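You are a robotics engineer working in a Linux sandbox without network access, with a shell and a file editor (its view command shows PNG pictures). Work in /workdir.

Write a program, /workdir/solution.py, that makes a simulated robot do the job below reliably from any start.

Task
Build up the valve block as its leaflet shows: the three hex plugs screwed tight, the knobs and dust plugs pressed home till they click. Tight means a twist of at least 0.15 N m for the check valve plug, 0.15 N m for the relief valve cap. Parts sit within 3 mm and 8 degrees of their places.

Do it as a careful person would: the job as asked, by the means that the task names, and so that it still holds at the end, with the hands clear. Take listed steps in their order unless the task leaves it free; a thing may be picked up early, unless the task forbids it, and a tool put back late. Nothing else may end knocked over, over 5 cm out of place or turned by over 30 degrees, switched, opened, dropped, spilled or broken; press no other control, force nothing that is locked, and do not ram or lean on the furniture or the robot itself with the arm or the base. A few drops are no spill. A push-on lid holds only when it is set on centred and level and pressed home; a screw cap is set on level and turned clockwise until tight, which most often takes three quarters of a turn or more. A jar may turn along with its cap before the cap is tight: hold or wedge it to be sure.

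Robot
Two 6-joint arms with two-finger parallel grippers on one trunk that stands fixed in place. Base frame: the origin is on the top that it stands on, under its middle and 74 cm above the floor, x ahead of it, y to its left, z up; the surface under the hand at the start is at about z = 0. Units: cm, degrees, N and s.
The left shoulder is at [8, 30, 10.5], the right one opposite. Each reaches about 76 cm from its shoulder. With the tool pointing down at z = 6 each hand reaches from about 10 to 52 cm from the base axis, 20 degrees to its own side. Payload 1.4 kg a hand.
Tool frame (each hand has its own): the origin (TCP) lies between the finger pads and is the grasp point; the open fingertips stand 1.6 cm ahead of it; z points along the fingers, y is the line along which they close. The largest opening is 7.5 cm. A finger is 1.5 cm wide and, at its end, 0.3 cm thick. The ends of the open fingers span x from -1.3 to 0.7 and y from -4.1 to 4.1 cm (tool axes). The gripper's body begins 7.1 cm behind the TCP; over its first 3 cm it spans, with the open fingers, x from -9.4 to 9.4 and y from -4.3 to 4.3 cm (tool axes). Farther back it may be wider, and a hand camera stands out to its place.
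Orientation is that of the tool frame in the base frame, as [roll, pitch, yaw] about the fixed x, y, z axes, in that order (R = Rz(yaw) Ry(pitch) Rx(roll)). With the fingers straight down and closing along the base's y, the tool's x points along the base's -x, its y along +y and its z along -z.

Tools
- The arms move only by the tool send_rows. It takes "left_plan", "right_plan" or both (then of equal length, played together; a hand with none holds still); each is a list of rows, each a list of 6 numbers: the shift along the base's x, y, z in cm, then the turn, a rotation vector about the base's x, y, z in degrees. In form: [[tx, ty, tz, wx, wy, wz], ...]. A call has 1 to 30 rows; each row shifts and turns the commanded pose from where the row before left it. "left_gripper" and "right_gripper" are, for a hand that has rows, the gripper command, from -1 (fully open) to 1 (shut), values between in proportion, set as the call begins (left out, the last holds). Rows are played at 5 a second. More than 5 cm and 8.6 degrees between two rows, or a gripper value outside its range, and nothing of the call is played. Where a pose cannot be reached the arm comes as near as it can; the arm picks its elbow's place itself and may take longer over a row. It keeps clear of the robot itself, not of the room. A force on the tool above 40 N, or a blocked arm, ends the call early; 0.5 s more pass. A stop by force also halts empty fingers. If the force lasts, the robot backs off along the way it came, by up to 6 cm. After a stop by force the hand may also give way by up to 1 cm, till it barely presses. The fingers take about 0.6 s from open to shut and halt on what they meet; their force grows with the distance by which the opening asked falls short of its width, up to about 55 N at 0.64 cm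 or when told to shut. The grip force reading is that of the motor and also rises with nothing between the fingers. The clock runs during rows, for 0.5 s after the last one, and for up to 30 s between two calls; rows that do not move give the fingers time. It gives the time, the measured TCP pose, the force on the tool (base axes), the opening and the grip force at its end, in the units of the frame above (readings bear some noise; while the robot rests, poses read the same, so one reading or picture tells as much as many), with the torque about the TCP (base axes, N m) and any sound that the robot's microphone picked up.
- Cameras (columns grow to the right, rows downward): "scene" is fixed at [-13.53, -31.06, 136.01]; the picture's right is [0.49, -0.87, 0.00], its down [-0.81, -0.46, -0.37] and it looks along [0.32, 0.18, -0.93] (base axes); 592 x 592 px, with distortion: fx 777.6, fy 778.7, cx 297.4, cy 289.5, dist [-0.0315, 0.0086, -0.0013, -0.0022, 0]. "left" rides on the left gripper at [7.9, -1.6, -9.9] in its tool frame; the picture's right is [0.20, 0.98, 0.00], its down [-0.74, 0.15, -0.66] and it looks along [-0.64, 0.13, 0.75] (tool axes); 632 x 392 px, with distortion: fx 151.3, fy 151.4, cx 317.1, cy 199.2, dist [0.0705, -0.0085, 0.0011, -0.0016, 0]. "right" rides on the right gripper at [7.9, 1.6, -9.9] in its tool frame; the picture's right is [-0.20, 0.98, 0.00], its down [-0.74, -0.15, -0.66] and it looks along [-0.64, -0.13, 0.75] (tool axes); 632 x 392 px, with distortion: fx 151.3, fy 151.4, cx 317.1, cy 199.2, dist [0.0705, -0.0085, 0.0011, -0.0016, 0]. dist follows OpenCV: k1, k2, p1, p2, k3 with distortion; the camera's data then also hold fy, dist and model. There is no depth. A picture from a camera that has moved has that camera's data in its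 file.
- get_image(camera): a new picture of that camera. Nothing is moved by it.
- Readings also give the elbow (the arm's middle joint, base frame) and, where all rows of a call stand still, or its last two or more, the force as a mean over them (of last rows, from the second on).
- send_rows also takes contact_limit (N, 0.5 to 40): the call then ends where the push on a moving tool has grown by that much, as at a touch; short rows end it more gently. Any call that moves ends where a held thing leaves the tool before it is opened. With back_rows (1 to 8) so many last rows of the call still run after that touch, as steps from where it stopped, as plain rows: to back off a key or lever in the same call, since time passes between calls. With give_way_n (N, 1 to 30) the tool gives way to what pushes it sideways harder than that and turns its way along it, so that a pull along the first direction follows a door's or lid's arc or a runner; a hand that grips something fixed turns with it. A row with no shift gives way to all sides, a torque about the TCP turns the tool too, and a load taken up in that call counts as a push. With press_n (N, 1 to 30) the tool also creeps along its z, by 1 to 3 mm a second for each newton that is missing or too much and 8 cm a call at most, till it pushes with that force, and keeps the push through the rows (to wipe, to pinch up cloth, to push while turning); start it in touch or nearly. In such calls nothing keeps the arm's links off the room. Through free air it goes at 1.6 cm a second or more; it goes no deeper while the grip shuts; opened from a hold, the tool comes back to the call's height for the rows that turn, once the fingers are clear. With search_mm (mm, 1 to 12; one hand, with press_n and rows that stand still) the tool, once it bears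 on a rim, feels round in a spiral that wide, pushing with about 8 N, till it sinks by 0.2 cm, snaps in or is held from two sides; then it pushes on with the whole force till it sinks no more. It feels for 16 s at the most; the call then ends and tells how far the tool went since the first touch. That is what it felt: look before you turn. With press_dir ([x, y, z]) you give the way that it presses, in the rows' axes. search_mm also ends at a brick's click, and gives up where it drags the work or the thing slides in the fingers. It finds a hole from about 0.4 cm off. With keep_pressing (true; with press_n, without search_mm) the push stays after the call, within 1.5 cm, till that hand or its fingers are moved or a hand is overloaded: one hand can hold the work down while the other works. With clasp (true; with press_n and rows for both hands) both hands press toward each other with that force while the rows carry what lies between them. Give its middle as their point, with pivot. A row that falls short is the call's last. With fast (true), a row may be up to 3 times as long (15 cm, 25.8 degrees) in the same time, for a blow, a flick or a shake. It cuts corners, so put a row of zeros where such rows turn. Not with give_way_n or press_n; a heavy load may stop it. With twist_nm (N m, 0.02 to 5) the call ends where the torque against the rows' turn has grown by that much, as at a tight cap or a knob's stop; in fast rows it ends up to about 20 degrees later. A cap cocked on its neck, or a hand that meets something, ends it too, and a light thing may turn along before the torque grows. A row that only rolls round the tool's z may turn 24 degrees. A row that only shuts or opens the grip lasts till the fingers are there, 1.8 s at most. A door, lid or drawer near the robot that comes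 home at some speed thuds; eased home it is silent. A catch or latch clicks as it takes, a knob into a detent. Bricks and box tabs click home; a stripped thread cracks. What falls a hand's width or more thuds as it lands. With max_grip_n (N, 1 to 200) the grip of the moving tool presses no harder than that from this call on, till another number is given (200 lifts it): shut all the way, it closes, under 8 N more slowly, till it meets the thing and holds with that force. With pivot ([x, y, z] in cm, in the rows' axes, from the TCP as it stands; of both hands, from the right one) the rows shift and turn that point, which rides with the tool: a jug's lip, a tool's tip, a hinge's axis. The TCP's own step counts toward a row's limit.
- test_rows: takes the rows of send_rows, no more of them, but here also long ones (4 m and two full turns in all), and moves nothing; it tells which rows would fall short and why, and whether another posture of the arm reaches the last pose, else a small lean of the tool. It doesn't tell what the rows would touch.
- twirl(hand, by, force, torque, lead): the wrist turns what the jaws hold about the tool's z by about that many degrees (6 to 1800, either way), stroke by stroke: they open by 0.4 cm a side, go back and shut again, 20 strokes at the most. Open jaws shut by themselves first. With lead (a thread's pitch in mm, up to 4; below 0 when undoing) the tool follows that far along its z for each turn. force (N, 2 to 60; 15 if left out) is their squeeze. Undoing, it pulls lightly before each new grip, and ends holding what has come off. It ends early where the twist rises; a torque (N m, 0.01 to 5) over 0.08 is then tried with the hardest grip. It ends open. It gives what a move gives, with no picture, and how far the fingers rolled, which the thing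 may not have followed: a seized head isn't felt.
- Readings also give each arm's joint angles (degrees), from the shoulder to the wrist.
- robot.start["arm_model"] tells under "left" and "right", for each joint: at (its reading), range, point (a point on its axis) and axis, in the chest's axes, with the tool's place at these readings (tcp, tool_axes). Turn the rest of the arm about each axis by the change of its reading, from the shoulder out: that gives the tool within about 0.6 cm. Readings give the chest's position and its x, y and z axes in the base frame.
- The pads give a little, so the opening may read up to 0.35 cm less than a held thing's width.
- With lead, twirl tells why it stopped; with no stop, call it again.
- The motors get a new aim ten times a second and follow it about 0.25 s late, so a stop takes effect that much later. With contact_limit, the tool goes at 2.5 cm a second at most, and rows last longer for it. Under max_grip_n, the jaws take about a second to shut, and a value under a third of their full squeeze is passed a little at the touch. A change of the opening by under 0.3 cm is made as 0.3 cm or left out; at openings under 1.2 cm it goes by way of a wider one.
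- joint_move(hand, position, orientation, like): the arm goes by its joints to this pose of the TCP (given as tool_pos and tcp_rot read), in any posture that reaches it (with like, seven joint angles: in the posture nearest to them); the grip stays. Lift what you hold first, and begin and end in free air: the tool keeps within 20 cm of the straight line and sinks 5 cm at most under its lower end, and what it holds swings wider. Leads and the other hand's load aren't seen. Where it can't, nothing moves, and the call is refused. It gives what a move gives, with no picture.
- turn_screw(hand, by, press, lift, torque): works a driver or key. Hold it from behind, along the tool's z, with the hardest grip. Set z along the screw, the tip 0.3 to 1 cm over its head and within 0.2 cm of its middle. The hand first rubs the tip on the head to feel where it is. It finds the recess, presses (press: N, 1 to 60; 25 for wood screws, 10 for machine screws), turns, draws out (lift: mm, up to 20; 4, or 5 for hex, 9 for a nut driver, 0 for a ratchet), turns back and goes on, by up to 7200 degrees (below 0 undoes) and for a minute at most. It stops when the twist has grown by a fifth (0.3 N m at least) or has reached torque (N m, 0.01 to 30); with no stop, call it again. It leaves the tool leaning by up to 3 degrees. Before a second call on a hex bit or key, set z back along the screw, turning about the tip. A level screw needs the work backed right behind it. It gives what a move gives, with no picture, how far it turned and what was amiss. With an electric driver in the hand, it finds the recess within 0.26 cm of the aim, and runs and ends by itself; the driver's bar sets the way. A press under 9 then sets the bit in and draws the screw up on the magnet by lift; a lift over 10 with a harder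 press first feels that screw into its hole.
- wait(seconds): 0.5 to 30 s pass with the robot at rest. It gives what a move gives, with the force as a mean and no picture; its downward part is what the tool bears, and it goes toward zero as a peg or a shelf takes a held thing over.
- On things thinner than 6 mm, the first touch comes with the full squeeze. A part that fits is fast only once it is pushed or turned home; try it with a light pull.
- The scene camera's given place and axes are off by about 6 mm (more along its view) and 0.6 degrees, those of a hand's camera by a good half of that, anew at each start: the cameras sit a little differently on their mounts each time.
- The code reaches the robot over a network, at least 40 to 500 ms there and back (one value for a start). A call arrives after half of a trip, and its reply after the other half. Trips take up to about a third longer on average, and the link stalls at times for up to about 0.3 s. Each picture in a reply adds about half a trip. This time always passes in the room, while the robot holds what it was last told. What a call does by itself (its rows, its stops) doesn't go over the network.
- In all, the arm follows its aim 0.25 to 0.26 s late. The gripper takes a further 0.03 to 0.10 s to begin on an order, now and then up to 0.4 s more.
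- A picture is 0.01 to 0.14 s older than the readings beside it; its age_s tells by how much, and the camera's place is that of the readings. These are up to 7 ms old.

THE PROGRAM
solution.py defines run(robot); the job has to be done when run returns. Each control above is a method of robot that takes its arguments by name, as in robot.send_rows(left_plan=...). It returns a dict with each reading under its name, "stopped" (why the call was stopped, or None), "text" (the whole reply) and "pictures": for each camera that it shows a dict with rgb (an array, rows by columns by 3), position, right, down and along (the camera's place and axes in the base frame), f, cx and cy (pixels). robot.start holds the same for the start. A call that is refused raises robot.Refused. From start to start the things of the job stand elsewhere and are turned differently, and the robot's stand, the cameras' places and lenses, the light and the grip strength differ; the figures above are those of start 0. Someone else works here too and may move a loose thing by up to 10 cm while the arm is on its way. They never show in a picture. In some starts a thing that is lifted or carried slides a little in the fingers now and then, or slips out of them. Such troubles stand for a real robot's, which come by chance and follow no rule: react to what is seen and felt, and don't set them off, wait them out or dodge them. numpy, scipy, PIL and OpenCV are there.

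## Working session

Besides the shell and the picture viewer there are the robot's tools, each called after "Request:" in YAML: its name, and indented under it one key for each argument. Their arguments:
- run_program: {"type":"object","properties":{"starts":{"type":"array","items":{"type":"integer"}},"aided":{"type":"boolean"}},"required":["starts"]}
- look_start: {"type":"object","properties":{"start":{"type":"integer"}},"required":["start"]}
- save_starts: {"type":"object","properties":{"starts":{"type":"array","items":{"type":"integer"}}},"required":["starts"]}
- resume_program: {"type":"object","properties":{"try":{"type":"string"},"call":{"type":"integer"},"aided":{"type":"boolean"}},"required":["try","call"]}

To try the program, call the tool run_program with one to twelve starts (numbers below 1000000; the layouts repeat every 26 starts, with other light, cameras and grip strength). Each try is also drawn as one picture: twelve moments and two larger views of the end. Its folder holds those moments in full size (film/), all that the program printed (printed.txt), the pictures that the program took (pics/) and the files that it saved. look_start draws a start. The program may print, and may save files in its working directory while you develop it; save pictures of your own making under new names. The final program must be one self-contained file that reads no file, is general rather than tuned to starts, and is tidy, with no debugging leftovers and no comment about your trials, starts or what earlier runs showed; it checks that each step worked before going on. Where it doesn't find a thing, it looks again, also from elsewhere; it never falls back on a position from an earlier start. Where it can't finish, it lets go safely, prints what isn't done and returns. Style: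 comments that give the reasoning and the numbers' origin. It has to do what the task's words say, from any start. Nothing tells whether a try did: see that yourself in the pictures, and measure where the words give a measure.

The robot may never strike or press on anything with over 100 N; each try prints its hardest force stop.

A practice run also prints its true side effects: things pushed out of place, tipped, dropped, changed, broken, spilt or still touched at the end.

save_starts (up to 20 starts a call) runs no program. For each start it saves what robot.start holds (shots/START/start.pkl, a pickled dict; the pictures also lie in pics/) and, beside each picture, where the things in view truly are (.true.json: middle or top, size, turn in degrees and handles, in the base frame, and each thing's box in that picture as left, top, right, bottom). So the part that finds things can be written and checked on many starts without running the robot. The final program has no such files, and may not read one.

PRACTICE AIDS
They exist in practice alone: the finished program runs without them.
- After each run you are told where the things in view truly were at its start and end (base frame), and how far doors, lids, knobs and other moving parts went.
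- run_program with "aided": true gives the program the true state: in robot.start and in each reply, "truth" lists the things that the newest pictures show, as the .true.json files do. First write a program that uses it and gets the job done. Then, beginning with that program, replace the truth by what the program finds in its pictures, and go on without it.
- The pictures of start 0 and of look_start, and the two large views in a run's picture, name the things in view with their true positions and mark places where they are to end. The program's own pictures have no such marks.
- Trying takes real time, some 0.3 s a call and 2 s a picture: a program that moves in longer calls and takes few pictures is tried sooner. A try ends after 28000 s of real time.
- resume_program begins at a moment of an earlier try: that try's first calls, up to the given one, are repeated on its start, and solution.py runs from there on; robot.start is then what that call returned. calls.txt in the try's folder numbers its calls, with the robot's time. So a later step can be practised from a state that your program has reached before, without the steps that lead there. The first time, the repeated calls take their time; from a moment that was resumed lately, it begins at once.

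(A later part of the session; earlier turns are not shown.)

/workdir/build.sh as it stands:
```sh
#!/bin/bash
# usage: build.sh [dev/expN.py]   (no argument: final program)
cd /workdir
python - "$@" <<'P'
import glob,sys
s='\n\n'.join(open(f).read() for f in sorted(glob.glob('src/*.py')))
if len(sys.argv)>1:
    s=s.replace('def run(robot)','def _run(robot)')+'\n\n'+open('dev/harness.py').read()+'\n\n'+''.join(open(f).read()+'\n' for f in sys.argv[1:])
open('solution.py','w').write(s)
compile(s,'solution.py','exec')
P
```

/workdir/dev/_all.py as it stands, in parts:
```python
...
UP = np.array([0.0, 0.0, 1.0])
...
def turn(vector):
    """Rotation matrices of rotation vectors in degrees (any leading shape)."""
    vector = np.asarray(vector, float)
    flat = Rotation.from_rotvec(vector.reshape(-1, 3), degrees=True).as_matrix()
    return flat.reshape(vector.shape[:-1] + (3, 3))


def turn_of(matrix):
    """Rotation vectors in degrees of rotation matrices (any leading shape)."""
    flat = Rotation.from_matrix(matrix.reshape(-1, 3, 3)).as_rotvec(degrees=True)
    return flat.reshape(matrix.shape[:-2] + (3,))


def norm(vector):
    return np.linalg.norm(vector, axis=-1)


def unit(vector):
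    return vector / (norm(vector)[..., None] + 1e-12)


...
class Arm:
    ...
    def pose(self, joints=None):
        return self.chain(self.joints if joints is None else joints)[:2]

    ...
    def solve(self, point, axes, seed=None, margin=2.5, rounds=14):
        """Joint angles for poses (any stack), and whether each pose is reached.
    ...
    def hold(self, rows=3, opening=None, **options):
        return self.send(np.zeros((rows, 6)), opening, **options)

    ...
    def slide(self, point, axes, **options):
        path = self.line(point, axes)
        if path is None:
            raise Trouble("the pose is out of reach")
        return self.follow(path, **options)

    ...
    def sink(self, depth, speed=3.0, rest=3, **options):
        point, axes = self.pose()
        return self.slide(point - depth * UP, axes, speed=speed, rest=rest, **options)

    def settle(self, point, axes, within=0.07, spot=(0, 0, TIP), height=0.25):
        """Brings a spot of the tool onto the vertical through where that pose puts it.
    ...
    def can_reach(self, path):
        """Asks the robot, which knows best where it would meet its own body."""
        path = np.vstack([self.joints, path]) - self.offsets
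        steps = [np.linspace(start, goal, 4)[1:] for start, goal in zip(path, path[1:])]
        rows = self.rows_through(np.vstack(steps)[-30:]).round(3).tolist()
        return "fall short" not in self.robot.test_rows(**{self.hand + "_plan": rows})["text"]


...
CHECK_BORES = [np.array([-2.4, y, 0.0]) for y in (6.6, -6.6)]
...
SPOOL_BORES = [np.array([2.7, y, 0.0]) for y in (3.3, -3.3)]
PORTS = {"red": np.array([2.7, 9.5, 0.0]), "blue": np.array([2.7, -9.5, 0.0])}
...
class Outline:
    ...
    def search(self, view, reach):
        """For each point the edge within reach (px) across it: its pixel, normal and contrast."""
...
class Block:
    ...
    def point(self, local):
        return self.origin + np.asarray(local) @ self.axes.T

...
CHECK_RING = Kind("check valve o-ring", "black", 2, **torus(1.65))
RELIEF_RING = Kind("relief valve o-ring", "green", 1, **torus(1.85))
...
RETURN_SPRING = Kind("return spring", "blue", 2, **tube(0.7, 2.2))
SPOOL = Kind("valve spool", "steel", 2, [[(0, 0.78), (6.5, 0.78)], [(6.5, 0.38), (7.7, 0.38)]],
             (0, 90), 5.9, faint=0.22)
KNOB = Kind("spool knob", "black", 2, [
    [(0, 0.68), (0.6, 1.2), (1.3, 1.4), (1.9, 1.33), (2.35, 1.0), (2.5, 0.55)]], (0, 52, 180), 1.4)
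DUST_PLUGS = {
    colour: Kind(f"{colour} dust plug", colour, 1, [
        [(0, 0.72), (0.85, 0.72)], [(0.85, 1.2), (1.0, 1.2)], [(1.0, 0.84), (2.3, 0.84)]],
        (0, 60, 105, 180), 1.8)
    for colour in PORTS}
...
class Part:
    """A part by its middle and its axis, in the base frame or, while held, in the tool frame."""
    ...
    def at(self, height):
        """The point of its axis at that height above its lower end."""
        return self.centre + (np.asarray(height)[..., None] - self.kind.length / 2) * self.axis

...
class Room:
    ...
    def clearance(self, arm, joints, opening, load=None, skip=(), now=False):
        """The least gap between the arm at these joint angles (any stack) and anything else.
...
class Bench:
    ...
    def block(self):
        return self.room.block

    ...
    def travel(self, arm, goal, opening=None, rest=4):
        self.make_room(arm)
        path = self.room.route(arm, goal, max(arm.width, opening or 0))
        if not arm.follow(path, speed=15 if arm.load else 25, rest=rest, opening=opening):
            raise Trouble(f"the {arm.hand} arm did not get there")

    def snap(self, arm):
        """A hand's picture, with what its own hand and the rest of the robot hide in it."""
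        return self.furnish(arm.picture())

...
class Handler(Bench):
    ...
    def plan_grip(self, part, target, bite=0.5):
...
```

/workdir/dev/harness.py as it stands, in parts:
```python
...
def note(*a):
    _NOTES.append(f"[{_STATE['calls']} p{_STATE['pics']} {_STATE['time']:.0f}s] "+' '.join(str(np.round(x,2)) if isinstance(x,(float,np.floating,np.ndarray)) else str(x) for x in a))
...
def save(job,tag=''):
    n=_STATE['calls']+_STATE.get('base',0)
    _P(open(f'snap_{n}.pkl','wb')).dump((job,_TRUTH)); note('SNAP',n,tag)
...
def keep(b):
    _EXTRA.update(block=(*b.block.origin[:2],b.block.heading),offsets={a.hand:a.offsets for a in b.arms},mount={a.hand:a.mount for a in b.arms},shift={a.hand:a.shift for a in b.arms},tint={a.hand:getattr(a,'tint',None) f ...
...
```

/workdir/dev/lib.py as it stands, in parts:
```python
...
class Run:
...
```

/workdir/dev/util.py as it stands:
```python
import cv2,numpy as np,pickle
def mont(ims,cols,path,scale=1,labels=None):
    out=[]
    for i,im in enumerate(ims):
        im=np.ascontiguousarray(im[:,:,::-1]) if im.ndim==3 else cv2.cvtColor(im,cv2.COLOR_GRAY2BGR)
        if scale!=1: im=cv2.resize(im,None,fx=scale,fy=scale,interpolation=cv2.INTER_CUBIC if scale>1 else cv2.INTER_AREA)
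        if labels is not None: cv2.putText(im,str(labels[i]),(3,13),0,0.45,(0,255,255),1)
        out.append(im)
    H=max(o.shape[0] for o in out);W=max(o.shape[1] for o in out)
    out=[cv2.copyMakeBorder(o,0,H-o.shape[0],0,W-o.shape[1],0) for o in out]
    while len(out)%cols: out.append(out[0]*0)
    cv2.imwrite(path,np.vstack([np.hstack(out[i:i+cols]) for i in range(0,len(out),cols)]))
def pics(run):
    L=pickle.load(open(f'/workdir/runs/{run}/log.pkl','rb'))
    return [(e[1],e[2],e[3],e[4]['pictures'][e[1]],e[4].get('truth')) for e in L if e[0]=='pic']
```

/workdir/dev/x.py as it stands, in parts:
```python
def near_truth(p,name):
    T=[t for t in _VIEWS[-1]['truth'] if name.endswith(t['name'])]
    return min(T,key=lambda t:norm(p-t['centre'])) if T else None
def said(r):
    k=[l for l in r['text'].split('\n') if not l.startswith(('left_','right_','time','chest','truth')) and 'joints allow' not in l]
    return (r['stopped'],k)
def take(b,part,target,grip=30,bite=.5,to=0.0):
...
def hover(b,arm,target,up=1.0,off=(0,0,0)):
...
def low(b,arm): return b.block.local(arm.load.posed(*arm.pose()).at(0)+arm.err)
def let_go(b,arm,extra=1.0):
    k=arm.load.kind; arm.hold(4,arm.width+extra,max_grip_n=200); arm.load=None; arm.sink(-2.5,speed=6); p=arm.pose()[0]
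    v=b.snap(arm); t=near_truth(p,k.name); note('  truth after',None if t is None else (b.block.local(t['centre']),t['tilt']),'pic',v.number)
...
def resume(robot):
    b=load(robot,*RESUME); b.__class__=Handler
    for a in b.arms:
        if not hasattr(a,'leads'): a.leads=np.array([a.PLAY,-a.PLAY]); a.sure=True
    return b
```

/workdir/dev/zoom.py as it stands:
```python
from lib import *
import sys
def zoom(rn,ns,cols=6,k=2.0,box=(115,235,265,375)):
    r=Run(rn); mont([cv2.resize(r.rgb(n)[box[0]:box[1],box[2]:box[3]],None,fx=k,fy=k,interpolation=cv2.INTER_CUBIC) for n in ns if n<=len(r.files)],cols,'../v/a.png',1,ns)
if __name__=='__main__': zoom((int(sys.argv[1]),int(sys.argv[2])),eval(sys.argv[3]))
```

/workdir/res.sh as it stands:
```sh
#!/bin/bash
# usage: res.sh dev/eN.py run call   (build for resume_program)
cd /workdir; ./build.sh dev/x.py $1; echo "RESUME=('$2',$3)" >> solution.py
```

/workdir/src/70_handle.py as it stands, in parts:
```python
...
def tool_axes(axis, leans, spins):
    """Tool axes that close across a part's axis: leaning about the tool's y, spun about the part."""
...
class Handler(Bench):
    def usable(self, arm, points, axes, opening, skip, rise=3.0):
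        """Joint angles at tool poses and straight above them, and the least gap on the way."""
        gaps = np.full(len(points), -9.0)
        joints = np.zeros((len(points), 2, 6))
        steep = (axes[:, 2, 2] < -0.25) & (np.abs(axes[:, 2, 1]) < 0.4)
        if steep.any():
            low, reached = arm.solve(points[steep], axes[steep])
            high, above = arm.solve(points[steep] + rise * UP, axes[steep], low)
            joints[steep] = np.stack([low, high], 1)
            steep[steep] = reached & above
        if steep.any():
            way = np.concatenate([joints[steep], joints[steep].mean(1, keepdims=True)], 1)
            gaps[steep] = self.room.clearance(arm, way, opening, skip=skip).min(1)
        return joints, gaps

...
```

```bash
cd /workdir && cut -c1-260 runs/021_start3/notes.txt; cd dev; python zoom.py 21 3 "range(1,31)"
```

```text
[5 p1 408s] check valve o-ring over [-0.43  0.01  2.03] (array([-0.54, -0.01,  2.86]), 0, -84.0)
[7 p2 413s]   shut 0.0 13.5 [-0.43 -0.    2.02] (array([-0.54,  0.01,  2.85]), 0, -84.0)
[9 p3 414s]   up 0.2 0.0 14.5 None [-0.42 -0.    2.02] (array([-0.54,  0.01,  2.85]), 0, -84.0)
[11 p4 415s]   up 0.5 0.0 13.5 None [-0.42 -0.    2.02] (array([-0.54,  0.01,  2.85]), 0, -84.0)
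[13 p5 416s]   up 1.0 0.0 14.3 None [-0.42 -0.    2.02] (array([-0.54,  0.01,  2.85]), 0, -84.0)
[15 p6 418s]   up 3.0 0.0 14.2 None [ 0.85 -0.08  2.25] (array([1.19, 0.1 , 3.02]), 0, -84.0)
[21 p7 429s] check valve o-ring over [0.04 0.03 0.  ] (array([ 0.02, -0.05,  0.85]), 0, -93.0)
[23 p8 433s]   shut 2.97 24.4 [-0.01 -0.   -0.04] (array([0.06, 0.11, 0.81]), 1, -94.0)
[25 p9 435s]   up 0.2 2.86 18.3 None [-0.08 -0.01  0.2 ] (array([0.09, 0.07, 1.05]), 0, -94.0)
[27 p10 436s]   up 0.5 2.82 16.0 None [-0.08  0.03  0.45] (array([-0.03,  0.11,  1.3 ]), 0, -93.0)
[29 p11 439s]   up 1.0 1.56 16.8 None [ 0.05 -0.17  1.18] (array([0.01, 0.1 , 1.73]), 1, -94.0)
[31 p12 442s]   up 3.0 1.56 17.6 None [-0.02  0.06  2.97] (array([0.07, 0.12, 1.73]), 1, -94.0)
[37 p14 451s]   hover 183 err [0.1  0.05 0.02] True 2 [ 0.02  0.04 -0.08] truth-belief (array([-0.09, -0.09,  0.07]), 1) pic 14
[39 p15 452s]   down [-0.04  0.13 -0.27] [0.4, -0.2, 0.8] 1.56 (array([ 0.1 , -0.01,  1.63]), 1, -5.0)
[42 p16 456s]   truth after (array([-2.46, -6.63, -0.1 ]), 1) pic 16
[42 p16 456s] SNAP 272 check valve o-ring
[47 p17 465s] relief valve o-ring over [ 0.03 -0.   -0.02] (array([-0.07,  0.11,  0.84]), 0, -93.0)
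[49 p18 468s]   shut 3.41 6.3 [ 0.09 -0.01  0.03] (array([0.01, 0.11, 0.88]), 0, -93.0)
[51 p19 470s]   up 0.2 3.39 8.2 None [-0.1   0.02  0.09] (array([-0.  ,  0.08,  0.94]), 0, -93.0)
[53 p20 472s]   up 0.5 3.32 12.4 None [0.07 0.01 0.45] (array([-0.04,  0.1 ,  1.31]), 1, -93.0)
[55 p21 474s]   up 1.0 1.83 0.1 stopped in row 5 (right hand): the held thing left the tool; the commanded pose is now the measured one [ 0.19 -0.    1.18] (array([0.12, 0.08, 2.03]), 0, -90.0)
[57 p22 476s]   up 3.0 0.07 0.0 None [-0.06  0.03  2.97] (array([-0.13,  0.1 ,  3.82]), 0, -90.0)
```

View /workdir/v/a.png

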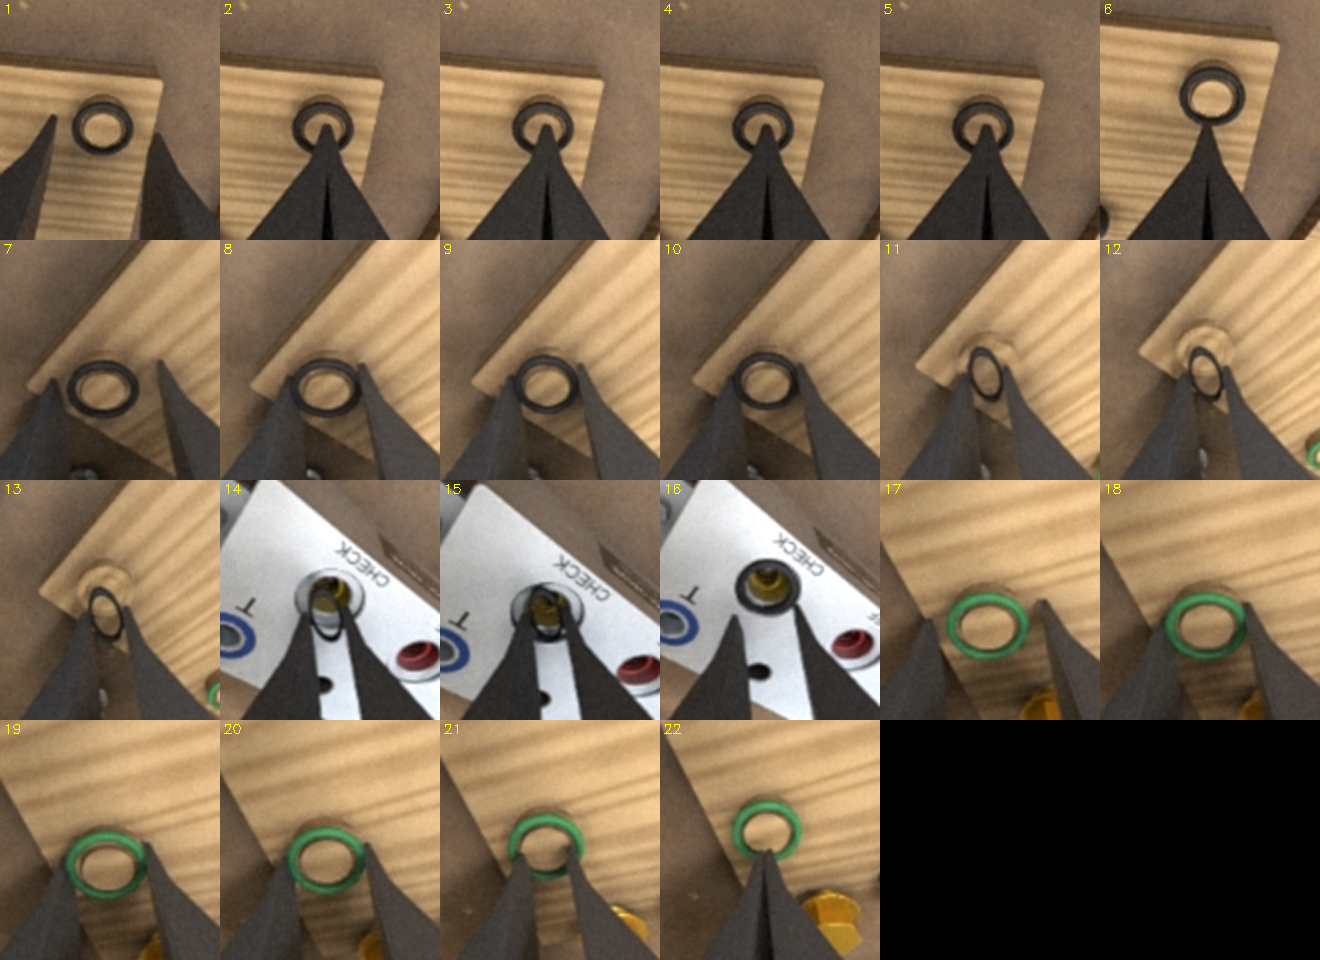

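```bash
cd /workdir
cat > dev/e9.py <<'P'
def tr(b,arm,name):
    b.snap(arm); p,A=arm.pose(); t=near_truth(p,name); return (np.array(t['centre'])-p)@A,t['tilt'],t['centre']
def _main(robot):
    b=resume(robot); L,R=b.arms
    V=[[(.9,200,0,20),(.9,20,0,20),(.5,200,0,20),(.5,20,0,20),(.9,12,0,20),(.9,200,0,3)],
       [(.9,20,0,20),(.9,200,2.95,20),(.6,200,2.95,20),(.6,200,2.5,20),(.9,200,0,20),(.9,35,0,8)],
       [(.9,200,0,20),(.9,30,0,20),(.6,30,0,20),(.9,200,3.35,20),(.9,200,0,8),(.9,12,0,20)]]
    try:
        for (kind,c),variants in zip([(CHECK_RING,[20.8,30.7]),(CHECK_RING,[19.1,-31.6]),(RELIEF_RING,[30.7,-32.3])],V):
            part=min(b.room.parts,key=lambda p:norm(p.centre[:2]-c))
            arm,p0,A,q,held,op=b.plan_grip(part,at(b,kind,CHECK_BORES[0],0.5),0.35); h=arm.hand; b.travel(arm,q[1],op); note(kind.name,h,held.axis)
            for bite,n,to,speed in variants:
                p=p0+(0.5-bite)*UP
                arm.slide(p+1.0*UP,A,speed=6,rest=3); arm.slide(p,A,speed=4,rest=3); arm.settle(p,A,0.07,height=.1)
                r=arm.hold(7,to,max_grip_n=n); w=(arm.width,r[h+'_grasp_force'],arm.pose()[0]-p)
                arm.slide(p+3*UP,A,speed=speed,rest=3); t=tr(b,arm,kind.name)
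                note('  ',(bite,n,to,speed),*w,'->',arm.width,arm.reply[h+'_grasp_force'],bool(arm.reply['stopped']),*t,'pic',_STATE['pics'])
                if t[0][2]<2.5:
                    g=np.r_[part.centre[:2],3.5]-A@t[0]; arm.slide(g+.5*UP,A,speed=5,rest=3); arm.slide(g,A,speed=4,rest=3,free=False); arm.settle(g,A,0.07,height=.3)
                arm.hold(5,op,max_grip_n=200); arm.slide(p+2.5*UP,A,speed=6,rest=3); t=tr(b,arm,kind.name); note('       back',t[1:])
                if t[1]>8 or norm(t[2]-part.centre)>.4: break
    finally: keep(b)
P
./res.sh dev/e9.py 016_start3 230
```

```text
(no output)
```

Request:
resume_program:
  try: "016_start3"
  call: 230
  aided: true

```text
start 3: the program ran to its end; ended at 506 s after 71 calls; force stops 0; side effects: none; picture: runs/022_start3/film.png
truly, at the start (base frame, cm): steel ball middle [33.1, 29.5, 2.8], turned 54.0 degrees; check spring middle [13.4, 30.5, 1.0], turned -95.0 degrees; check valve o-ring middle [20.8, 30.7, 2.9], turned -84.0 degrees; return spring middle [41.0, 12.7, 1.1], turned 79.0 degrees; valve spool middle [38.7, 26.5, 4.5], turned -84.0 degrees; steel ball middle [48.9, -26.3, 1.0], turned -39.0 degrees; check spring middle [40.7, -38.2, 1.0], turned -169.0 degrees; check valve o-ring middle [19.1, -31.6, 2.9], turned -93.0 degrees; return spring middle [33.6, 6.7, 1.1], turned -5.0 degrees; valve spool middle [36.8, -26.4, 4.5], turned -93.0 degrees; relief poppet middle [25.7, 22.5, 2.7], turned 32.0 degrees; relief spring middle [47.1, 27.1, 1.4], turned -50.0 degrees; relief valve o-ring middle [30.7, -32.3, 2.9], turned -93.0 degrees; check valve plug middle [34.5, -12.4, 1.4], turned 74.0 degrees; spool knob middle [32.1, 24.3, 3.1], turned 170.0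 degrees; check valve plug middle [24.3, -40.5, 1.4], turned -85.0 degrees
truly, at the end (base frame, cm): check valve o-ring middle [21.1, 30.7, 2.9], turned -91.0 degrees; return spring middle [41.0, 12.7, 1.1], turned 79.0 degrees; check spring middle [23.6, -6.9, 4.1], turned -110.0 degrees; check valve o-ring middle [20.3, -33.0, 2.7], turned -97.0 degrees; valve spool middle [36.8, -27.4, 4.5], turned -90.0 degrees; relief valve o-ring middle [30.4, -33.1, 2.9], turned 37.0 degrees; check valve plug middle [34.5, -12.4, 1.4], turned 74.0 degrees; spool knob middle [32.1, 24.3, 3.1], turned 171.0 degrees; dust plug middle [14.5, 20.2, 1.2], turned 121.0 degrees; check valve plug middle [24.3, -40.5, 1.4], turned -85.0 degrees; dust plug middle [15.7, 7.4, 1.2], turned -103.0 degrees; relief valve cap middle [37.6, -31.8, 3.4], turned -169.0 degrees; valve parts board middle [28.1, -27.2, 1.5], turned -92.0 degrees; plain bush middle [24.2, 43.3, 2.6], turned -90.0 degrees; plain bush middle [24.2, 49.5, 2.6], turned -90.0 degrees; blind bush middle [30.4, 43.3, 1.6], turned -90.0 degrees
calls 71 pics 12 cpu 2
```

```bash
cd /workdir && cut -c1-260 runs/022_start3/notes.txt
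```

```text
[2 p0 405s] check valve o-ring left [ 0.  0. -1.]
[11 p1 418s]    (0.9, 200, 0, 20) 2.99 54.8 [ 0.21  0.04 -0.08] -> 2.77 55.3 False [0.01 0.   1.03] 8 [21.3, 30.8, 5.6] pic 1
[16 p2 425s]        back (0, [20.6, 30.7, 2.9])
[21 p3 433s]    (0.9, 20, 0, 20) 2.99 16.6 [-0.01  0.01 -0.01] -> 1.36 0.1 True [-0.43 -0.06  3.86] 9 [21.1, 30.7, 3.0] pic 3
[24 p4 437s]        back (10, [21.1, 30.7, 2.9])
[27 p4 442s] check valve o-ring right [ 0.  0. -1.]
[33 p5 453s]    (0.9, 20, 0, 20) 2.97 16.2 [-0.06 -0.02 -0.01] -> 2.53 0.0 False [0.15 0.07 3.75] 3 [19.4, -31.5, 3.0] pic 5
[36 p6 456s]        back (0, [19.3, -31.6, 2.9])
[41 p7 463s]    (0.9, 200, 2.95, 20) 3.01 5.1 [ 0.03 -0.02 -0.05] -> 2.93 0.5 True [-0.06  0.11  1.63] 3 [19.4, -31.6, 5.0] pic 7
[46 p8 470s]        back (0, [19.3, -31.6, 2.9])
[54 p9 481s]    (0.6, 200, 2.95, 20) 3.01 5.3 [ 0.04 -0.01  0.02] -> 2.93 0.1 True [-0.8   0.5   4.58] 32 [20.2, -31.8, 2.7] pic 9
[57 p10 484s]        back (31, [20.2, -31.8, 2.7])
[58 p10 488s] relief valve o-ring right [ 0.  0. -1.]
[63 p11 495s]    (0.9, 200, 0, 20) 3.39 54.8 [0.   0.05 0.02] -> 3.17 53.3 False [-0.29  0.01  1.29] 7 [30.8, -32.8, 4.8] pic 11
[71 p12 506s]        back (169, [30.4, -33.1, 2.9])
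```

```bash
cd /workdir/dev; python zoom.py 22 3 "range(1,13)"; python - <<'P'
from lib import *
r=Run((22,3))
for i,(n,k,q) in enumerate(r.log):
    if n=='send_rows' and (7<=i<=15 or 59<=i):
        h='left' if 'left_plan' in k else 'right'
        print(i+1,q['time'],len(k[h+'_plan']),k.get(h+'_gripper'),q[h+'_tool_pos'],q[h+'_width'],q[h+'_grasp_force'],q[h+'_wrist_force'],q['stopped'],[l for l in q['text'].split('\n') if 'sound' in l or 'heard' in l])
P
```

```text
8 414.1 4 None [20.91, 30.28, 3.72] 4.88 0.3 [-1.2, 0.2, 1.2] None []
9 416.4 7 1.0 [21.15, 30.36, 3.66] 2.99 54.8 [0.5, 0.5, 0.4] None []
10 418.2 6 None [21.42, 30.36, 6.59] 2.77 55.3 [0.9, 0.1, -3.9] None []
12 420.0 5 None [21.0, 30.22, 4.71] 2.75 55.3 [-0.9, 1.9, -1.6] None []
13 421.4 4 None [20.92, 30.25, 4.45] 2.97 55.6 [0.6, 0.2, -0.4] None []
14 423.2 5 -0.30666666666666687 [20.92, 30.29, 4.45] 4.88 0.0 [0.9, -0.8, -0.3] None []
15 424.8 5 None [20.67, 30.22, 6.68] 4.88 0.0 [-0.2, 0.5, -0.2] None []
60 491.1 5 None [30.95, -32.2, 3.68] 5.32 0.1 [-0.2, -0.8, 2.0] None []
61 493.3 7 1.0 [30.94, -32.18, 3.65] 3.39 54.8 [0.1, 0.1, 4.7] None []
62 494.9 5 None [30.75, -32.8, 5.99] 3.17 53.3 [-0.1, -0.3, -7.7] None []
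64 496.4 4 None [30.67, -32.09, 5.79] 0.0 42.2 [2.1, 0.0, 0.7] stopped in row 3 (right hand): the held thing left the tool; the commanded pose is now the measured one []
65 498.0 5 None [30.09, -31.93, 4.52] 0.0 41.2 [-0.5, -1.0, 3.0] None []
66 499.4 4 None [30.59, -32.12, 4.79] 0.0 42.0 [-2.5, 1.0, -0.4] None []
67 500.9 4 None [30.66, -32.25, 4.78] 0.0 40.8 [1.0, -0.1, 0.1] None []
68 502.3 4 None [30.63, -32.14, 4.79] 0.0 41.3 [0.2, 0.9, 0.6] None []
69 504.3 5 -0.41333333333333355 [30.7, -31.52, 4.84] 5.3 0.0 [0.2, 0.4, 0.2] None []
70 505.9 5 None [30.51, -32.28, 6.25] 5.3 0.0 [-2.4, 0.6, -0.9] None []
```

View /workdir/v/a.png

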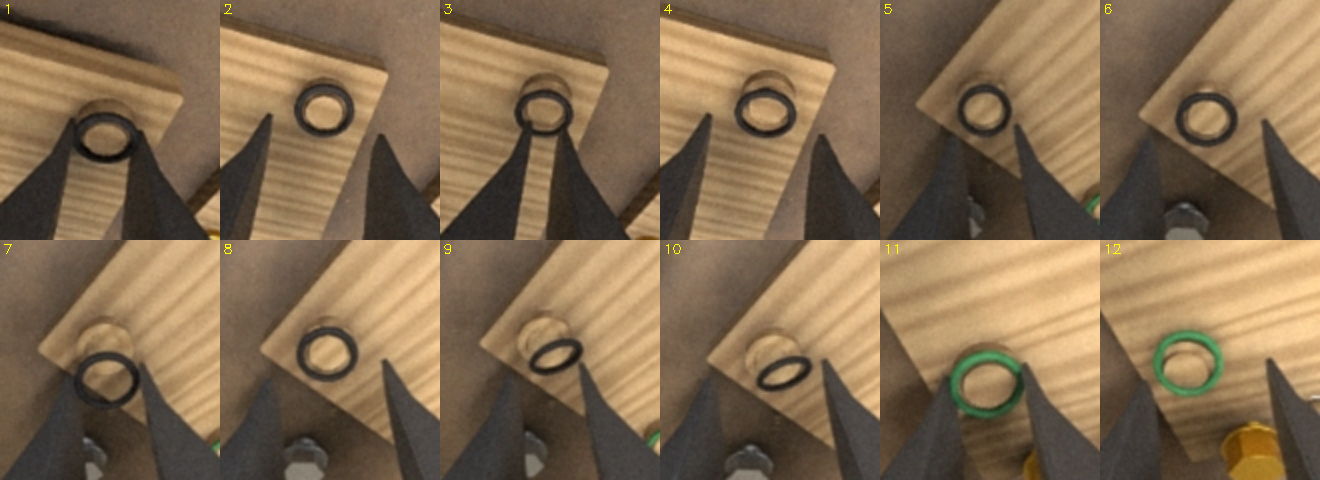

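```bash
cd /workdir
sed -i 's/np.abs(axes\[:, 2, 1\]) < 0.4/np.abs(axes[:, 2, 1]) < 0.65/' src/70_handle.py
cat > dev/e9.py <<'P'
def tr(b,arm,name):
    b.snap(arm); p,A=arm.pose(); t=near_truth(p,name); return (np.array(t['centre'])-p)@A,t['tilt'],t['centre']
def _main(robot):
    b=resume(robot); L,R=b.arms
    V=[[(25,.25,20),(25,.25,8),(25,.35,200),(15,.25,20),(25,.15,20)],
       [(33,.25,20),(33,.35,10),(20,.3,12),(10,.3,12),(25,.3,30)],
       [(25,.3,12),(25,.25,30),(33,.3,12),(18,.3,12),(25,.15,12)]]
    try:
        for (arm,kind,c),variants in zip([(L,CHECK_RING,[20.8,30.7]),(R,CHECK_RING,[19.1,-31.6]),(R,RELIEF_RING,[30.7,-32.3])],V):
            part=min(b.room.parts,key=lambda p:norm(p.centre[:2]-c)); h=arm.hand; centre=np.r_[c,2.9]; first=True
            for roll,bite,n in variants:
                op=1.6 if roll<30 else 1.4; opts=[]
                for s in (-1,1):
                    A0=tool_axes(UP,0,np.arange(0,360,15)); A=A0@turn([s*roll,0,0])
                    out=unit(-A[:,:,2]*[1,1,0]); P=centre+(kind.radius-0.37)*out-(1.75-bite)*A[:,:,2]
                    q,g=b.usable(arm,P+.3*UP,A,op,[part])
                    opts+=[(abs(q[i,0,5])/60+abs(q[i,0,4]-90)/40+(0 if first else norm(q[i,1]-arm.joints)/10),P[i],A[i],q[i]) for i in np.flatnonzero(g>0.05)]
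                for _,p,A,q in sorted(opts,key=lambda o:o[0]):
                    if norm(p-arm.base)>19 or arm.can_reach([q[1],q[0],arm.solve(p-.3*UP,A,q[0])[0]]): break
                first=False; b.travel(arm,q[1],op)
                arm.slide(p+1.2*UP,A,speed=6,rest=3); arm.slide(p+.5*UP,A,speed=4,rest=3); arm.settle(p+.5*UP,A,0.06,height=.15); arm.slide(p,A,speed=2,rest=3,free=False); e0=arm.pose()[0]-p
                r=arm.hold(7,0.0,max_grip_n=n); w=(arm.width,r[h+'_grasp_force'],e0,arm.pose()[0]-p,r[h+'_wrist_force'][2]); t0=tr(b,arm,kind.name)
                arm.slide(p+2*UP,A,speed=4,rest=3); arm.hold(5); t=tr(b,arm,kind.name)
                note('  ',h,(roll,bite,n),*w,t0[0],'->',arm.width,arm.reply[h+'_grasp_force'],*t,'pic',_STATE['pics'])
                if t[2][2]>3.6:
                    g=np.r_[c,3.4]-A@t[0]; arm.slide(g+.5*UP,A,speed=5,rest=3); arm.settle(g+.5*UP,A,0.07,height=.3); arm.slide(g,A,speed=4,rest=3,free=False)
                arm.hold(5,op,max_grip_n=200); arm.slide(p+2.5*UP,A,speed=6,rest=3); t=tr(b,arm,kind.name); note('       back',t[1:]); centre=np.array(t[2])
                if t[1]>4 or norm(centre[:2]-c)>.5: break
    finally: keep(b)
P
./res.sh dev/e9.py 016_start3 230
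```

```text
(no output)
```

Request:
resume_program:
  try: "016_start3"
  call: 230
  aided: true

```text
start 3: the program ran to its end; ended at 545 s after 104 calls; force stops 0; side effects: none; picture: runs/023_start3/film.png
truly, at the start (base frame, cm): steel ball middle [33.1, 29.5, 2.8], turned 54.0 degrees; check spring middle [13.4, 30.5, 1.0], turned -95.0 degrees; check valve o-ring middle [20.8, 30.7, 2.9], turned -84.0 degrees; return spring middle [41.0, 12.7, 1.1], turned 79.0 degrees; valve spool middle [38.7, 26.5, 4.5], turned -84.0 degrees; steel ball middle [48.9, -26.3, 1.0], turned -39.0 degrees; check spring middle [40.7, -38.2, 1.0], turned -169.0 degrees; check valve o-ring middle [19.1, -31.6, 2.9], turned -93.0 degrees; return spring middle [33.6, 6.7, 1.1], turned -5.0 degrees; valve spool middle [36.8, -26.4, 4.5], turned -93.0 degrees; relief poppet middle [25.7, 22.5, 2.7], turned 32.0 degrees; relief spring middle [47.1, 27.1, 1.4], turned -50.0 degrees; relief valve o-ring middle [30.7, -32.3, 2.9], turned -93.0 degrees; check valve plug middle [34.5, -12.4, 1.4], turned 74.0 degrees; spool knob middle [32.1, 24.3, 3.1], turned 170.0 degrees; check valve plug middle [24.3, -40.5, 1.4], turned -85.0 degrees
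truly, at the end (base frame, cm): check valve o-ring middle [20.7, 30.7, 2.9], turned -95.0 degrees; return spring middle [41.0, 12.7, 1.1], turned 79.0 degrees; valve spool middle [39.0, 26.4, 4.5], turned -83.0 degrees; check spring middle [23.6, -6.9, 4.1], turned -110.0 degrees; check valve o-ring middle [19.1, -31.3, 2.9], turned -74.0 degrees; valve spool middle [36.8, -26.4, 4.5], turned -93.0 degrees; relief valve o-ring middle [30.4, -32.3, 3.0], turned -88.0 degrees; check valve plug middle [34.5, -12.4, 1.4], turned 74.0 degrees; spool knob middle [32.4, 24.2, 3.1], turned 171.0 degrees; dust plug middle [14.5, 20.2, 1.2], turned 121.0 degrees; check valve plug middle [24.3, -40.5, 1.4], turned -85.0 degrees; dust plug middle [15.7, 7.4, 1.2], turned -103.0 degrees; relief valve cap middle [37.7, -30.9, 3.4], turned -170.0 degrees; valve parts board middle [28.1, -26.0, 1.5], turned -93.0 degrees; plain bush middle [24.2, 43.3, 2.6], turned -90.0 degrees; plain bush middle [24.2, 49.5, 2.6], turned -90.0 degrees
calls 104 pics 18 cpu 1
```

```bash
cd /workdir && cut -c1-260 runs/023_start3/notes.txt; cd dev; python zoom.py 23 3 "range(1,37)"
```

```text
[13 p2 420s]    left (25, 0.25, 20) 0.48 22.8 [ 0.04 -0.05  0.22] [ 0.23 -0.21  0.39] 7.1 [ 0.08 -0.96  2.43] -> 0.48 23.2 [ 0.01 -0.86  2.47] 3 [20.9, 30.9, 4.7] pic 2
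[19 p3 428s]        back (0, [20.8, 30.6, 2.9])
[29 p5 441s]    left (25, 0.25, 8) 0.51 8.1 [-0.06 -0.05  0.23] [ 0.2  -0.15  0.39] 8.1 [ 0.12 -1.05  2.35] -> 0.51 8.4 [ 0.06 -0.99  2.33] 2 [20.8, 30.6, 4.7] pic 5
[35 p6 449s]        back (10, [20.7, 30.7, 2.9])
[46 p8 466s]    right (33, 0.25, 20) 0.46 21.6 [-0.14 -0.06  0.12] [-0.1  -0.25  0.26] 3.2 [-0.31 -0.65  2.3 ] -> 0.48 21.9 [-0.22 -0.52  2.26] 3 [19.4, -31.1, 4.7] pic 8
[53 p9 475s]        back (0, [19.1, -31.7, 2.9])
[63 p11 488s]    right (33, 0.35, 10) 0.48 12.0 [-0.02 -0.    0.24] [-0.24 -0.23  0.31] 4.8 [-0.3  -0.71  2.16] -> 0.51 11.7 [-0.27 -0.61  2.26] 1 [19.3, -31.4, 4.5] pic 11
[68 p12 495s]        back (0, [19.1, -31.7, 2.9])
[79 p14 510s]    right (20, 0.3, 12) 0.53 13.1 [0.08 0.02 0.18] [-0.06 -0.34  0.32] 6.2 [-0.25 -0.93  2.17] -> 0.53 12.2 [-0.3  -0.84  2.15] 3 [19.4, -31.5, 4.5] pic 14
[84 p15 516s]        back (10, [19.1, -31.4, 2.9])
[97 p17 536s]    right (25, 0.3, 12) 0.46 12.7 [-0.03  0.   -0.01] [ 0.07 -0.24  0.13] 4.8 [-0.15 -1.23  2.22] -> 0.46 12.8 [-0.27 -1.04  2.23] 4 [30.7, -32.1, 4.5] pic 17
[104 p18 545s]        back (6, [30.4, -32.3, 3.0])
```

View /workdir/v/a.png

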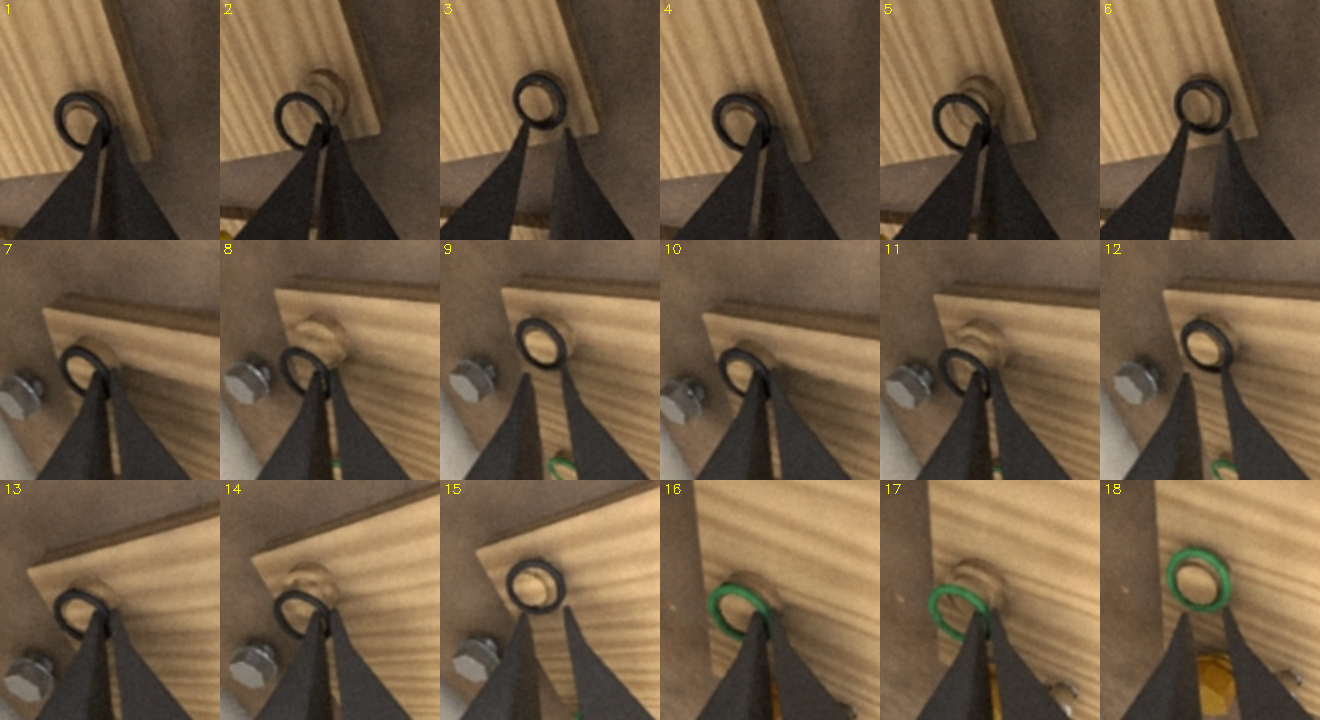

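```bash
cd /workdir
cat > dev/e10.py <<'P'
def _main(robot):
    b=resume(robot); L,R=b.arms; arm=R; h='right'; bore=b.block.point(CHECK_BORES[0])
    try:
        arm.hold(4,4.6,max_grip_n=200); arm.load=None; A0=arm.pose()[1]; z=arm.pose()[0][2]
        A0=tool_axes(UP,0,np.arange(0,360.)); A0=A0[norm(turn_of(A0@arm.pose()[1].T)).argmin()]
        p=np.r_[bore[:2],z]; ang=np.arange(-180,181,10); q=[]; 
        Q,ok=arm.solve(p,turn(ang[:,None]*UP)@A0); g=b.room.clearance(arm,Q,4.6); note(ang[ok&(g>0)],Q[ok,5].round(),z)
        good=ang[ok&(g>0)]; lo,hi=good.min(),good.max(); hi=hi//60*60; n=min((hi-lo)//30,6); total=0; stop=0
        for stroke in range(8):
            for a in np.arange(0 if stroke==0 else cur,hi+1,60): arm.slide(p,turn(a*UP)@A0,speed=15,rest=0)
            arm.slide(p,turn(hi*UP)@A0,speed=15,rest=3); arm.settle(p,turn(hi*UP)@A0,0.1,height=.15)
            arm.hold(6,0.0,max_grip_n=20); out=[]
            for k in range(1,n+1):
                cur=hi-30*k; A=turn(cur*UP)@A0
                ok=arm.slide(p-.15*UP,A,speed=8,rest=2,free=False,twist_nm=0.3); r=arm.reply
                out.append((r[h+'_torque'][2],round(float(turn_of(A@arm.pose()[1].T)[2]),1),arm.width,round(float(norm(r[h+'_wrist_force'][:2])))))
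                if not ok: out.append(said(r)); stop+=1; break
            b.snap(arm); t=near_truth(bore,'check valve plug'); note('stroke',stroke,out,t['yaw'],t['foot_top_z'],arm.pose()[0]-p)
            if stop: save(b,'stop'); break
            arm.hold(4,4.6,max_grip_n=200)
        A=arm.pose()[1]; out=[]
        for k in range(1,9):
            A1=turn(-2*k*UP)@A; ok=arm.slide(p-.15*UP,A1,speed=8,rest=3,free=False); r=arm.reply; b.snap(arm); t=near_truth(bore,'check valve plug')
            note('  more',2*k,r[h+'_torque'],turn_of(A1@arm.pose()[1].T),arm.width,r[h+'_grasp_force'],t['yaw'],t['foot_top_z'],said(r))
    finally: keep(b)
P
./res.sh dev/e10.py 018_start3 301
```

```text
(no output)
```

Request:
resume_program:
  try: "018_start3"
  call: 301
  aided: true

```text
start 3: the program ran to its end; ended at 746 s after 119 calls; force stops 0; side effects: vb check plug0 is still touched; picture: runs/024_start3/film.png
truly, at the start (base frame, cm): steel ball middle [33.1, 29.5, 2.8], turned 54.0 degrees; check spring middle [13.4, 30.5, 1.0], turned -95.0 degrees; check valve o-ring middle [20.8, 30.7, 2.9], turned -84.0 degrees; return spring middle [41.0, 12.7, 1.1], turned 79.0 degrees; valve spool middle [38.7, 26.5, 4.5], turned -84.0 degrees; steel ball middle [48.9, -26.3, 1.0], turned -39.0 degrees; check spring middle [40.7, -38.2, 1.0], turned -169.0 degrees; check valve o-ring middle [19.1, -31.6, 2.9], turned -93.0 degrees; return spring middle [33.6, 6.7, 1.1], turned -5.0 degrees; valve spool middle [36.8, -26.4, 4.5], turned -93.0 degrees; relief poppet middle [25.7, 22.5, 2.7], turned 32.0 degrees; relief spring middle [47.1, 27.1, 1.4], turned -50.0 degrees; relief valve o-ring middle [30.7, -32.3, 2.9], turned -93.0 degrees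; check valve plug middle [34.5, -12.4, 1.4], turned 74.0 degrees; spool knob middle [32.1, 24.3, 3.1], turned 170.0 degrees; check valve plug middle [24.3, -40.5, 1.4], turned -85.0 degrees
truly, at the end (base frame, cm): check spring middle [23.7, 6.4, 4.1], turned -134.0 degrees; check valve o-ring middle [23.6, 6.5, 6.2], turned -151.0 degrees; return spring middle [41.0, 12.7, 1.1], turned 79.0 degrees; valve spool middle [38.7, 26.5, 4.5], turned -84.0 degrees; check spring middle [23.6, -6.9, 4.1], turned -110.0 degrees; check valve o-ring middle [19.2, -31.5, 2.9], turned -92.0 degrees; return spring middle [33.6, 6.7, 1.1], turned -5.0 degrees; relief poppet middle [23.6, -0.3, 1.5], turned 41.0 degrees; relief spring middle [23.8, -0.3, 3.8], turned -121.0 degrees; relief valve o-ring middle [30.9, -32.2, 2.9], turned -88.0 degrees; check valve plug middle [23.6, 6.4, 6.6], turned 134.0 degrees; spool knob middle [37.7, 21.7, 3.1], turned 132.0 degrees; dust plug middle [14.5, 20.2, 1.2], turned 121.0 degrees; check valve plug middle [24.3, -40.5, 1.4], turned -85.0 degrees; spool knob middle [12.9, -4.6, 1.3], turned -145.0 degrees; dust plug middle [15.7, 7.4, 1.2], turned -103.0 degrees
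calls 119 pics 15 cpu 1
```

```bash
cd /workdir && cut -c1-420 runs/024_start3/notes.txt
```

```text
[1 p0 507s] [-140 -130 -120 -110 -100  -90  -80  -70  -60  -50  -40  -30  -20  -10    0   10   20   30   40   50   60   70   80   90] [ 110.   99.   89.   79.   70.   60.   51.   41.   32.   23.   14.    5.   -4.  -13.  -22.  -31.  -40.  -50.  -59.  -69.  -78.  -88.  -98. -108.] 9.15
[14 p1 534s] stroke 0 [(0.05, -0.6, 2.9, 2), (0.08, -0.4, 2.68, 4), (0.09, -0.3, 2.68, 1), (0.03, -0.6, 2.68, 1), (0.08, -0.7, 2.68, 3), (0.05, -0.4, 2.68, 3)] -29.0 [5.6, 8.3] [ 0.02 -0.05 -0.06]
[29 p2 568s] stroke 1 [(0.09, -0.8, 2.68, 3), (0.09, -0.4, 2.68, 2), (0.06, -0.5, 2.68, 5), (0.07, -0.7, 2.68, 4), (0.02, -0.9, 2.68, 2), (0.05, -0.7, 2.66, 3)] 151.0 [5.5, 8.2] [ 0.04 -0.07 -0.05]
[46 p3 604s] stroke 2 [(0.08, -0.6, 2.68, 4), (0.08, -0.7, 2.68, 5), (0.11, -0.6, 2.68, 5), (0.07, -0.7, 2.68, 2), (0.1, -0.8, 2.68, 2), (0.05, -0.9, 2.68, 1)] -29.0 [5.5, 8.2] [-0.01 -0.04 -0.02]
[63 p4 642s] stroke 3 [(0.09, -0.6, 2.66, 4), (0.12, -1.1, 2.66, 3), (0.07, -0.9, 2.66, 2), (0.12, -1.2, 2.68, 2), (0.13, -0.7, 2.68, 4), (0.1, -0.9, 2.68, 3)] 152.0 [5.4, 8.1] [ 0.02 -0.06 -0.06]
[77 p5 675s] stroke 4 [(0.11, -1.0, 2.66, 4), (0.15, -1.1, 2.66, 5), (0.11, -1.0, 2.66, 1), (0.09, -0.8, 2.66, 5), (0.09, -1.1, 2.66, 2), (0.1, -1.1, 2.66, 3)] -28.0 [5.3, 8.0] [ 0.06 -0.06 -0.1 ]
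[93 p6 710s] stroke 5 [(0.11, -1.1, 2.66, 4), (0.11, -1.1, 2.66, 4), (0.16, -1.2, 2.66, 4), (0.12, -1.3, 2.66, 3), (0.08, -1.1, 2.66, 4), (0.26, -1.8, 2.66, 3)] 153.0 [5.2, 7.9] [ 0.05 -0.08 -0.09]
[103 p7 732s] stroke 6 [(0.05, -9.4, 2.73, 2), ('stopped in row 8 (right hand): the torque grew by the amount asked; the commanded pose is now the measured one', ['stopped in row 8 (right hand): the torque grew by the amount asked; the commanded pose is now the measured one'])] 134.0 [5.2, 7.9] [-0.08  0.01  0.11]
[103 p7 732s] SNAP 404 stop
[105 p8 734s]   more 2 [-0.07, 0.06, 0.22] [ 0.02 -0.01 -2.18] 2.71 18.2 134.0 [5.2, 7.9] (None, [])
[107 p9 735s]   more 4 [-0.05, 0.01, 0.5] [-0.02  0.01 -3.88] 2.71 18.2 134.0 [5.2, 7.9] (None, [])
[109 p10 737s]   more 6 [-0.07, 0.04, 0.44] [-0.07  0.05 -3.97] 2.75 20.2 134.0 [5.2, 7.9] (None, [])
[111 p11 738s]   more 8 [-0.03, -0.03, 0.41] [ 0.04  0.03 -4.06] 2.77 21.5 134.0 [5.2, 7.9] (None, [])
[113 p12 740s]   more 10 [-0.05, -0.03, 0.47] [ 0.22 -0.02 -4.3 ] 2.79 24.0 134.0 [5.2, 7.9] (None, [])
[115 p13 742s]   more 12 [-0.07, 0.02, 0.44] [-0.06  0.12 -3.98] 2.84 22.8 134.0 [5.2, 7.9] (None, [])
[117 p14 744s]   more 14 [-0.04, -0.07, 0.43] [-0.04  0.13 -4.07] 2.86 24.3 134.0 [5.2, 7.9] (None, [])
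[119 p15 745s]   more 16 [-0.06, -0.01, 0.37] [-0.07  0.17 -4.24] 2.88 22.9 134.0 [5.2, 7.9] (None, [])
```

```bash
cd /workdir
cat > dev/e11.py <<'P'
def _main(robot):
    b=resume(robot); L,R=b.arms
    R.hold(4,4.6,max_grip_n=200); R.sink(-3,speed=6)
    for p in b.room.parts:
        if p.kind is KNOB and norm(p.centre[:2]-[32.1,24.3])<2: p.centre[:2]=[37.7,21.7]
    def near(kind,tg): return min((p for p in b.room.parts if p.kind is kind and p.centre[2]<6),key=lambda p:norm(p.centre-tg.centre))
    try:
        for bore in SPOOL_BORES:
            tg=at(b,RETURN_SPRING,bore,-1.2); arm=take(b,near(RETURN_SPRING,tg),tg); p,A=hover(b,arm,tg,1.5)
            arm.slide(p,A,speed=3,rest=3,free=False); note('  down',low(b,arm)-bore,arm.reply[arm.hand+'_wrist_force']); let_go(b,arm)
        save(b,'springs')
        for i,bore in enumerate(SPOOL_BORES):
            tg=at(b,SPOOL,bore,-2.5); arm=take(b,near(SPOOL,tg),tg); p,A=hover(b,arm,tg,2.8); save(b,'spool over')
            arm.slide(p+1.9*UP,A,speed=3,rest=3,free=False); note('  down',low(b,arm)-bore,arm.reply[arm.hand+'_wrist_force']); b.snap(arm); note(near_truth(tg.centre,'valve spool'))
            if low(b,arm)[2]>-0.35: search(b,arm,bore,8,4)
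            else: arm.slide(p,A,speed=3,rest=3,free=False); note('  down',low(b,arm)-bore,arm.reply[arm.hand+'_wrist_force'])
            let_go(b,arm); t=near_truth(tg.centre,'valve spool'); b.room.parts.append(Part(SPOOL,t['centre'])); save(b,'spool in')
        for colour,bore in PORTS.items():
            k=DUST_PLUGS[colour]; tg=at(b,k,bore,-0.85)
            part=min((p for p in b.room.parts if 'dust' in p.kind.name),key=lambda p:norm(p.centre-tg.centre))
            arm=take(b,part,tg,40); p,A=hover(b,arm,tg,1.1)
            arm.slide(p,A,speed=3,rest=3,free=False); note('  down',low(b,arm)-bore,arm.reply[arm.hand+'_wrist_force'],said(arm.reply))
            search(b,arm,bore,25,4); let_go(b,arm); save(b,'dust')
    finally: keep(b)
P
./res.sh dev/e11.py 024_start3 404
```

```text
(no output)
```

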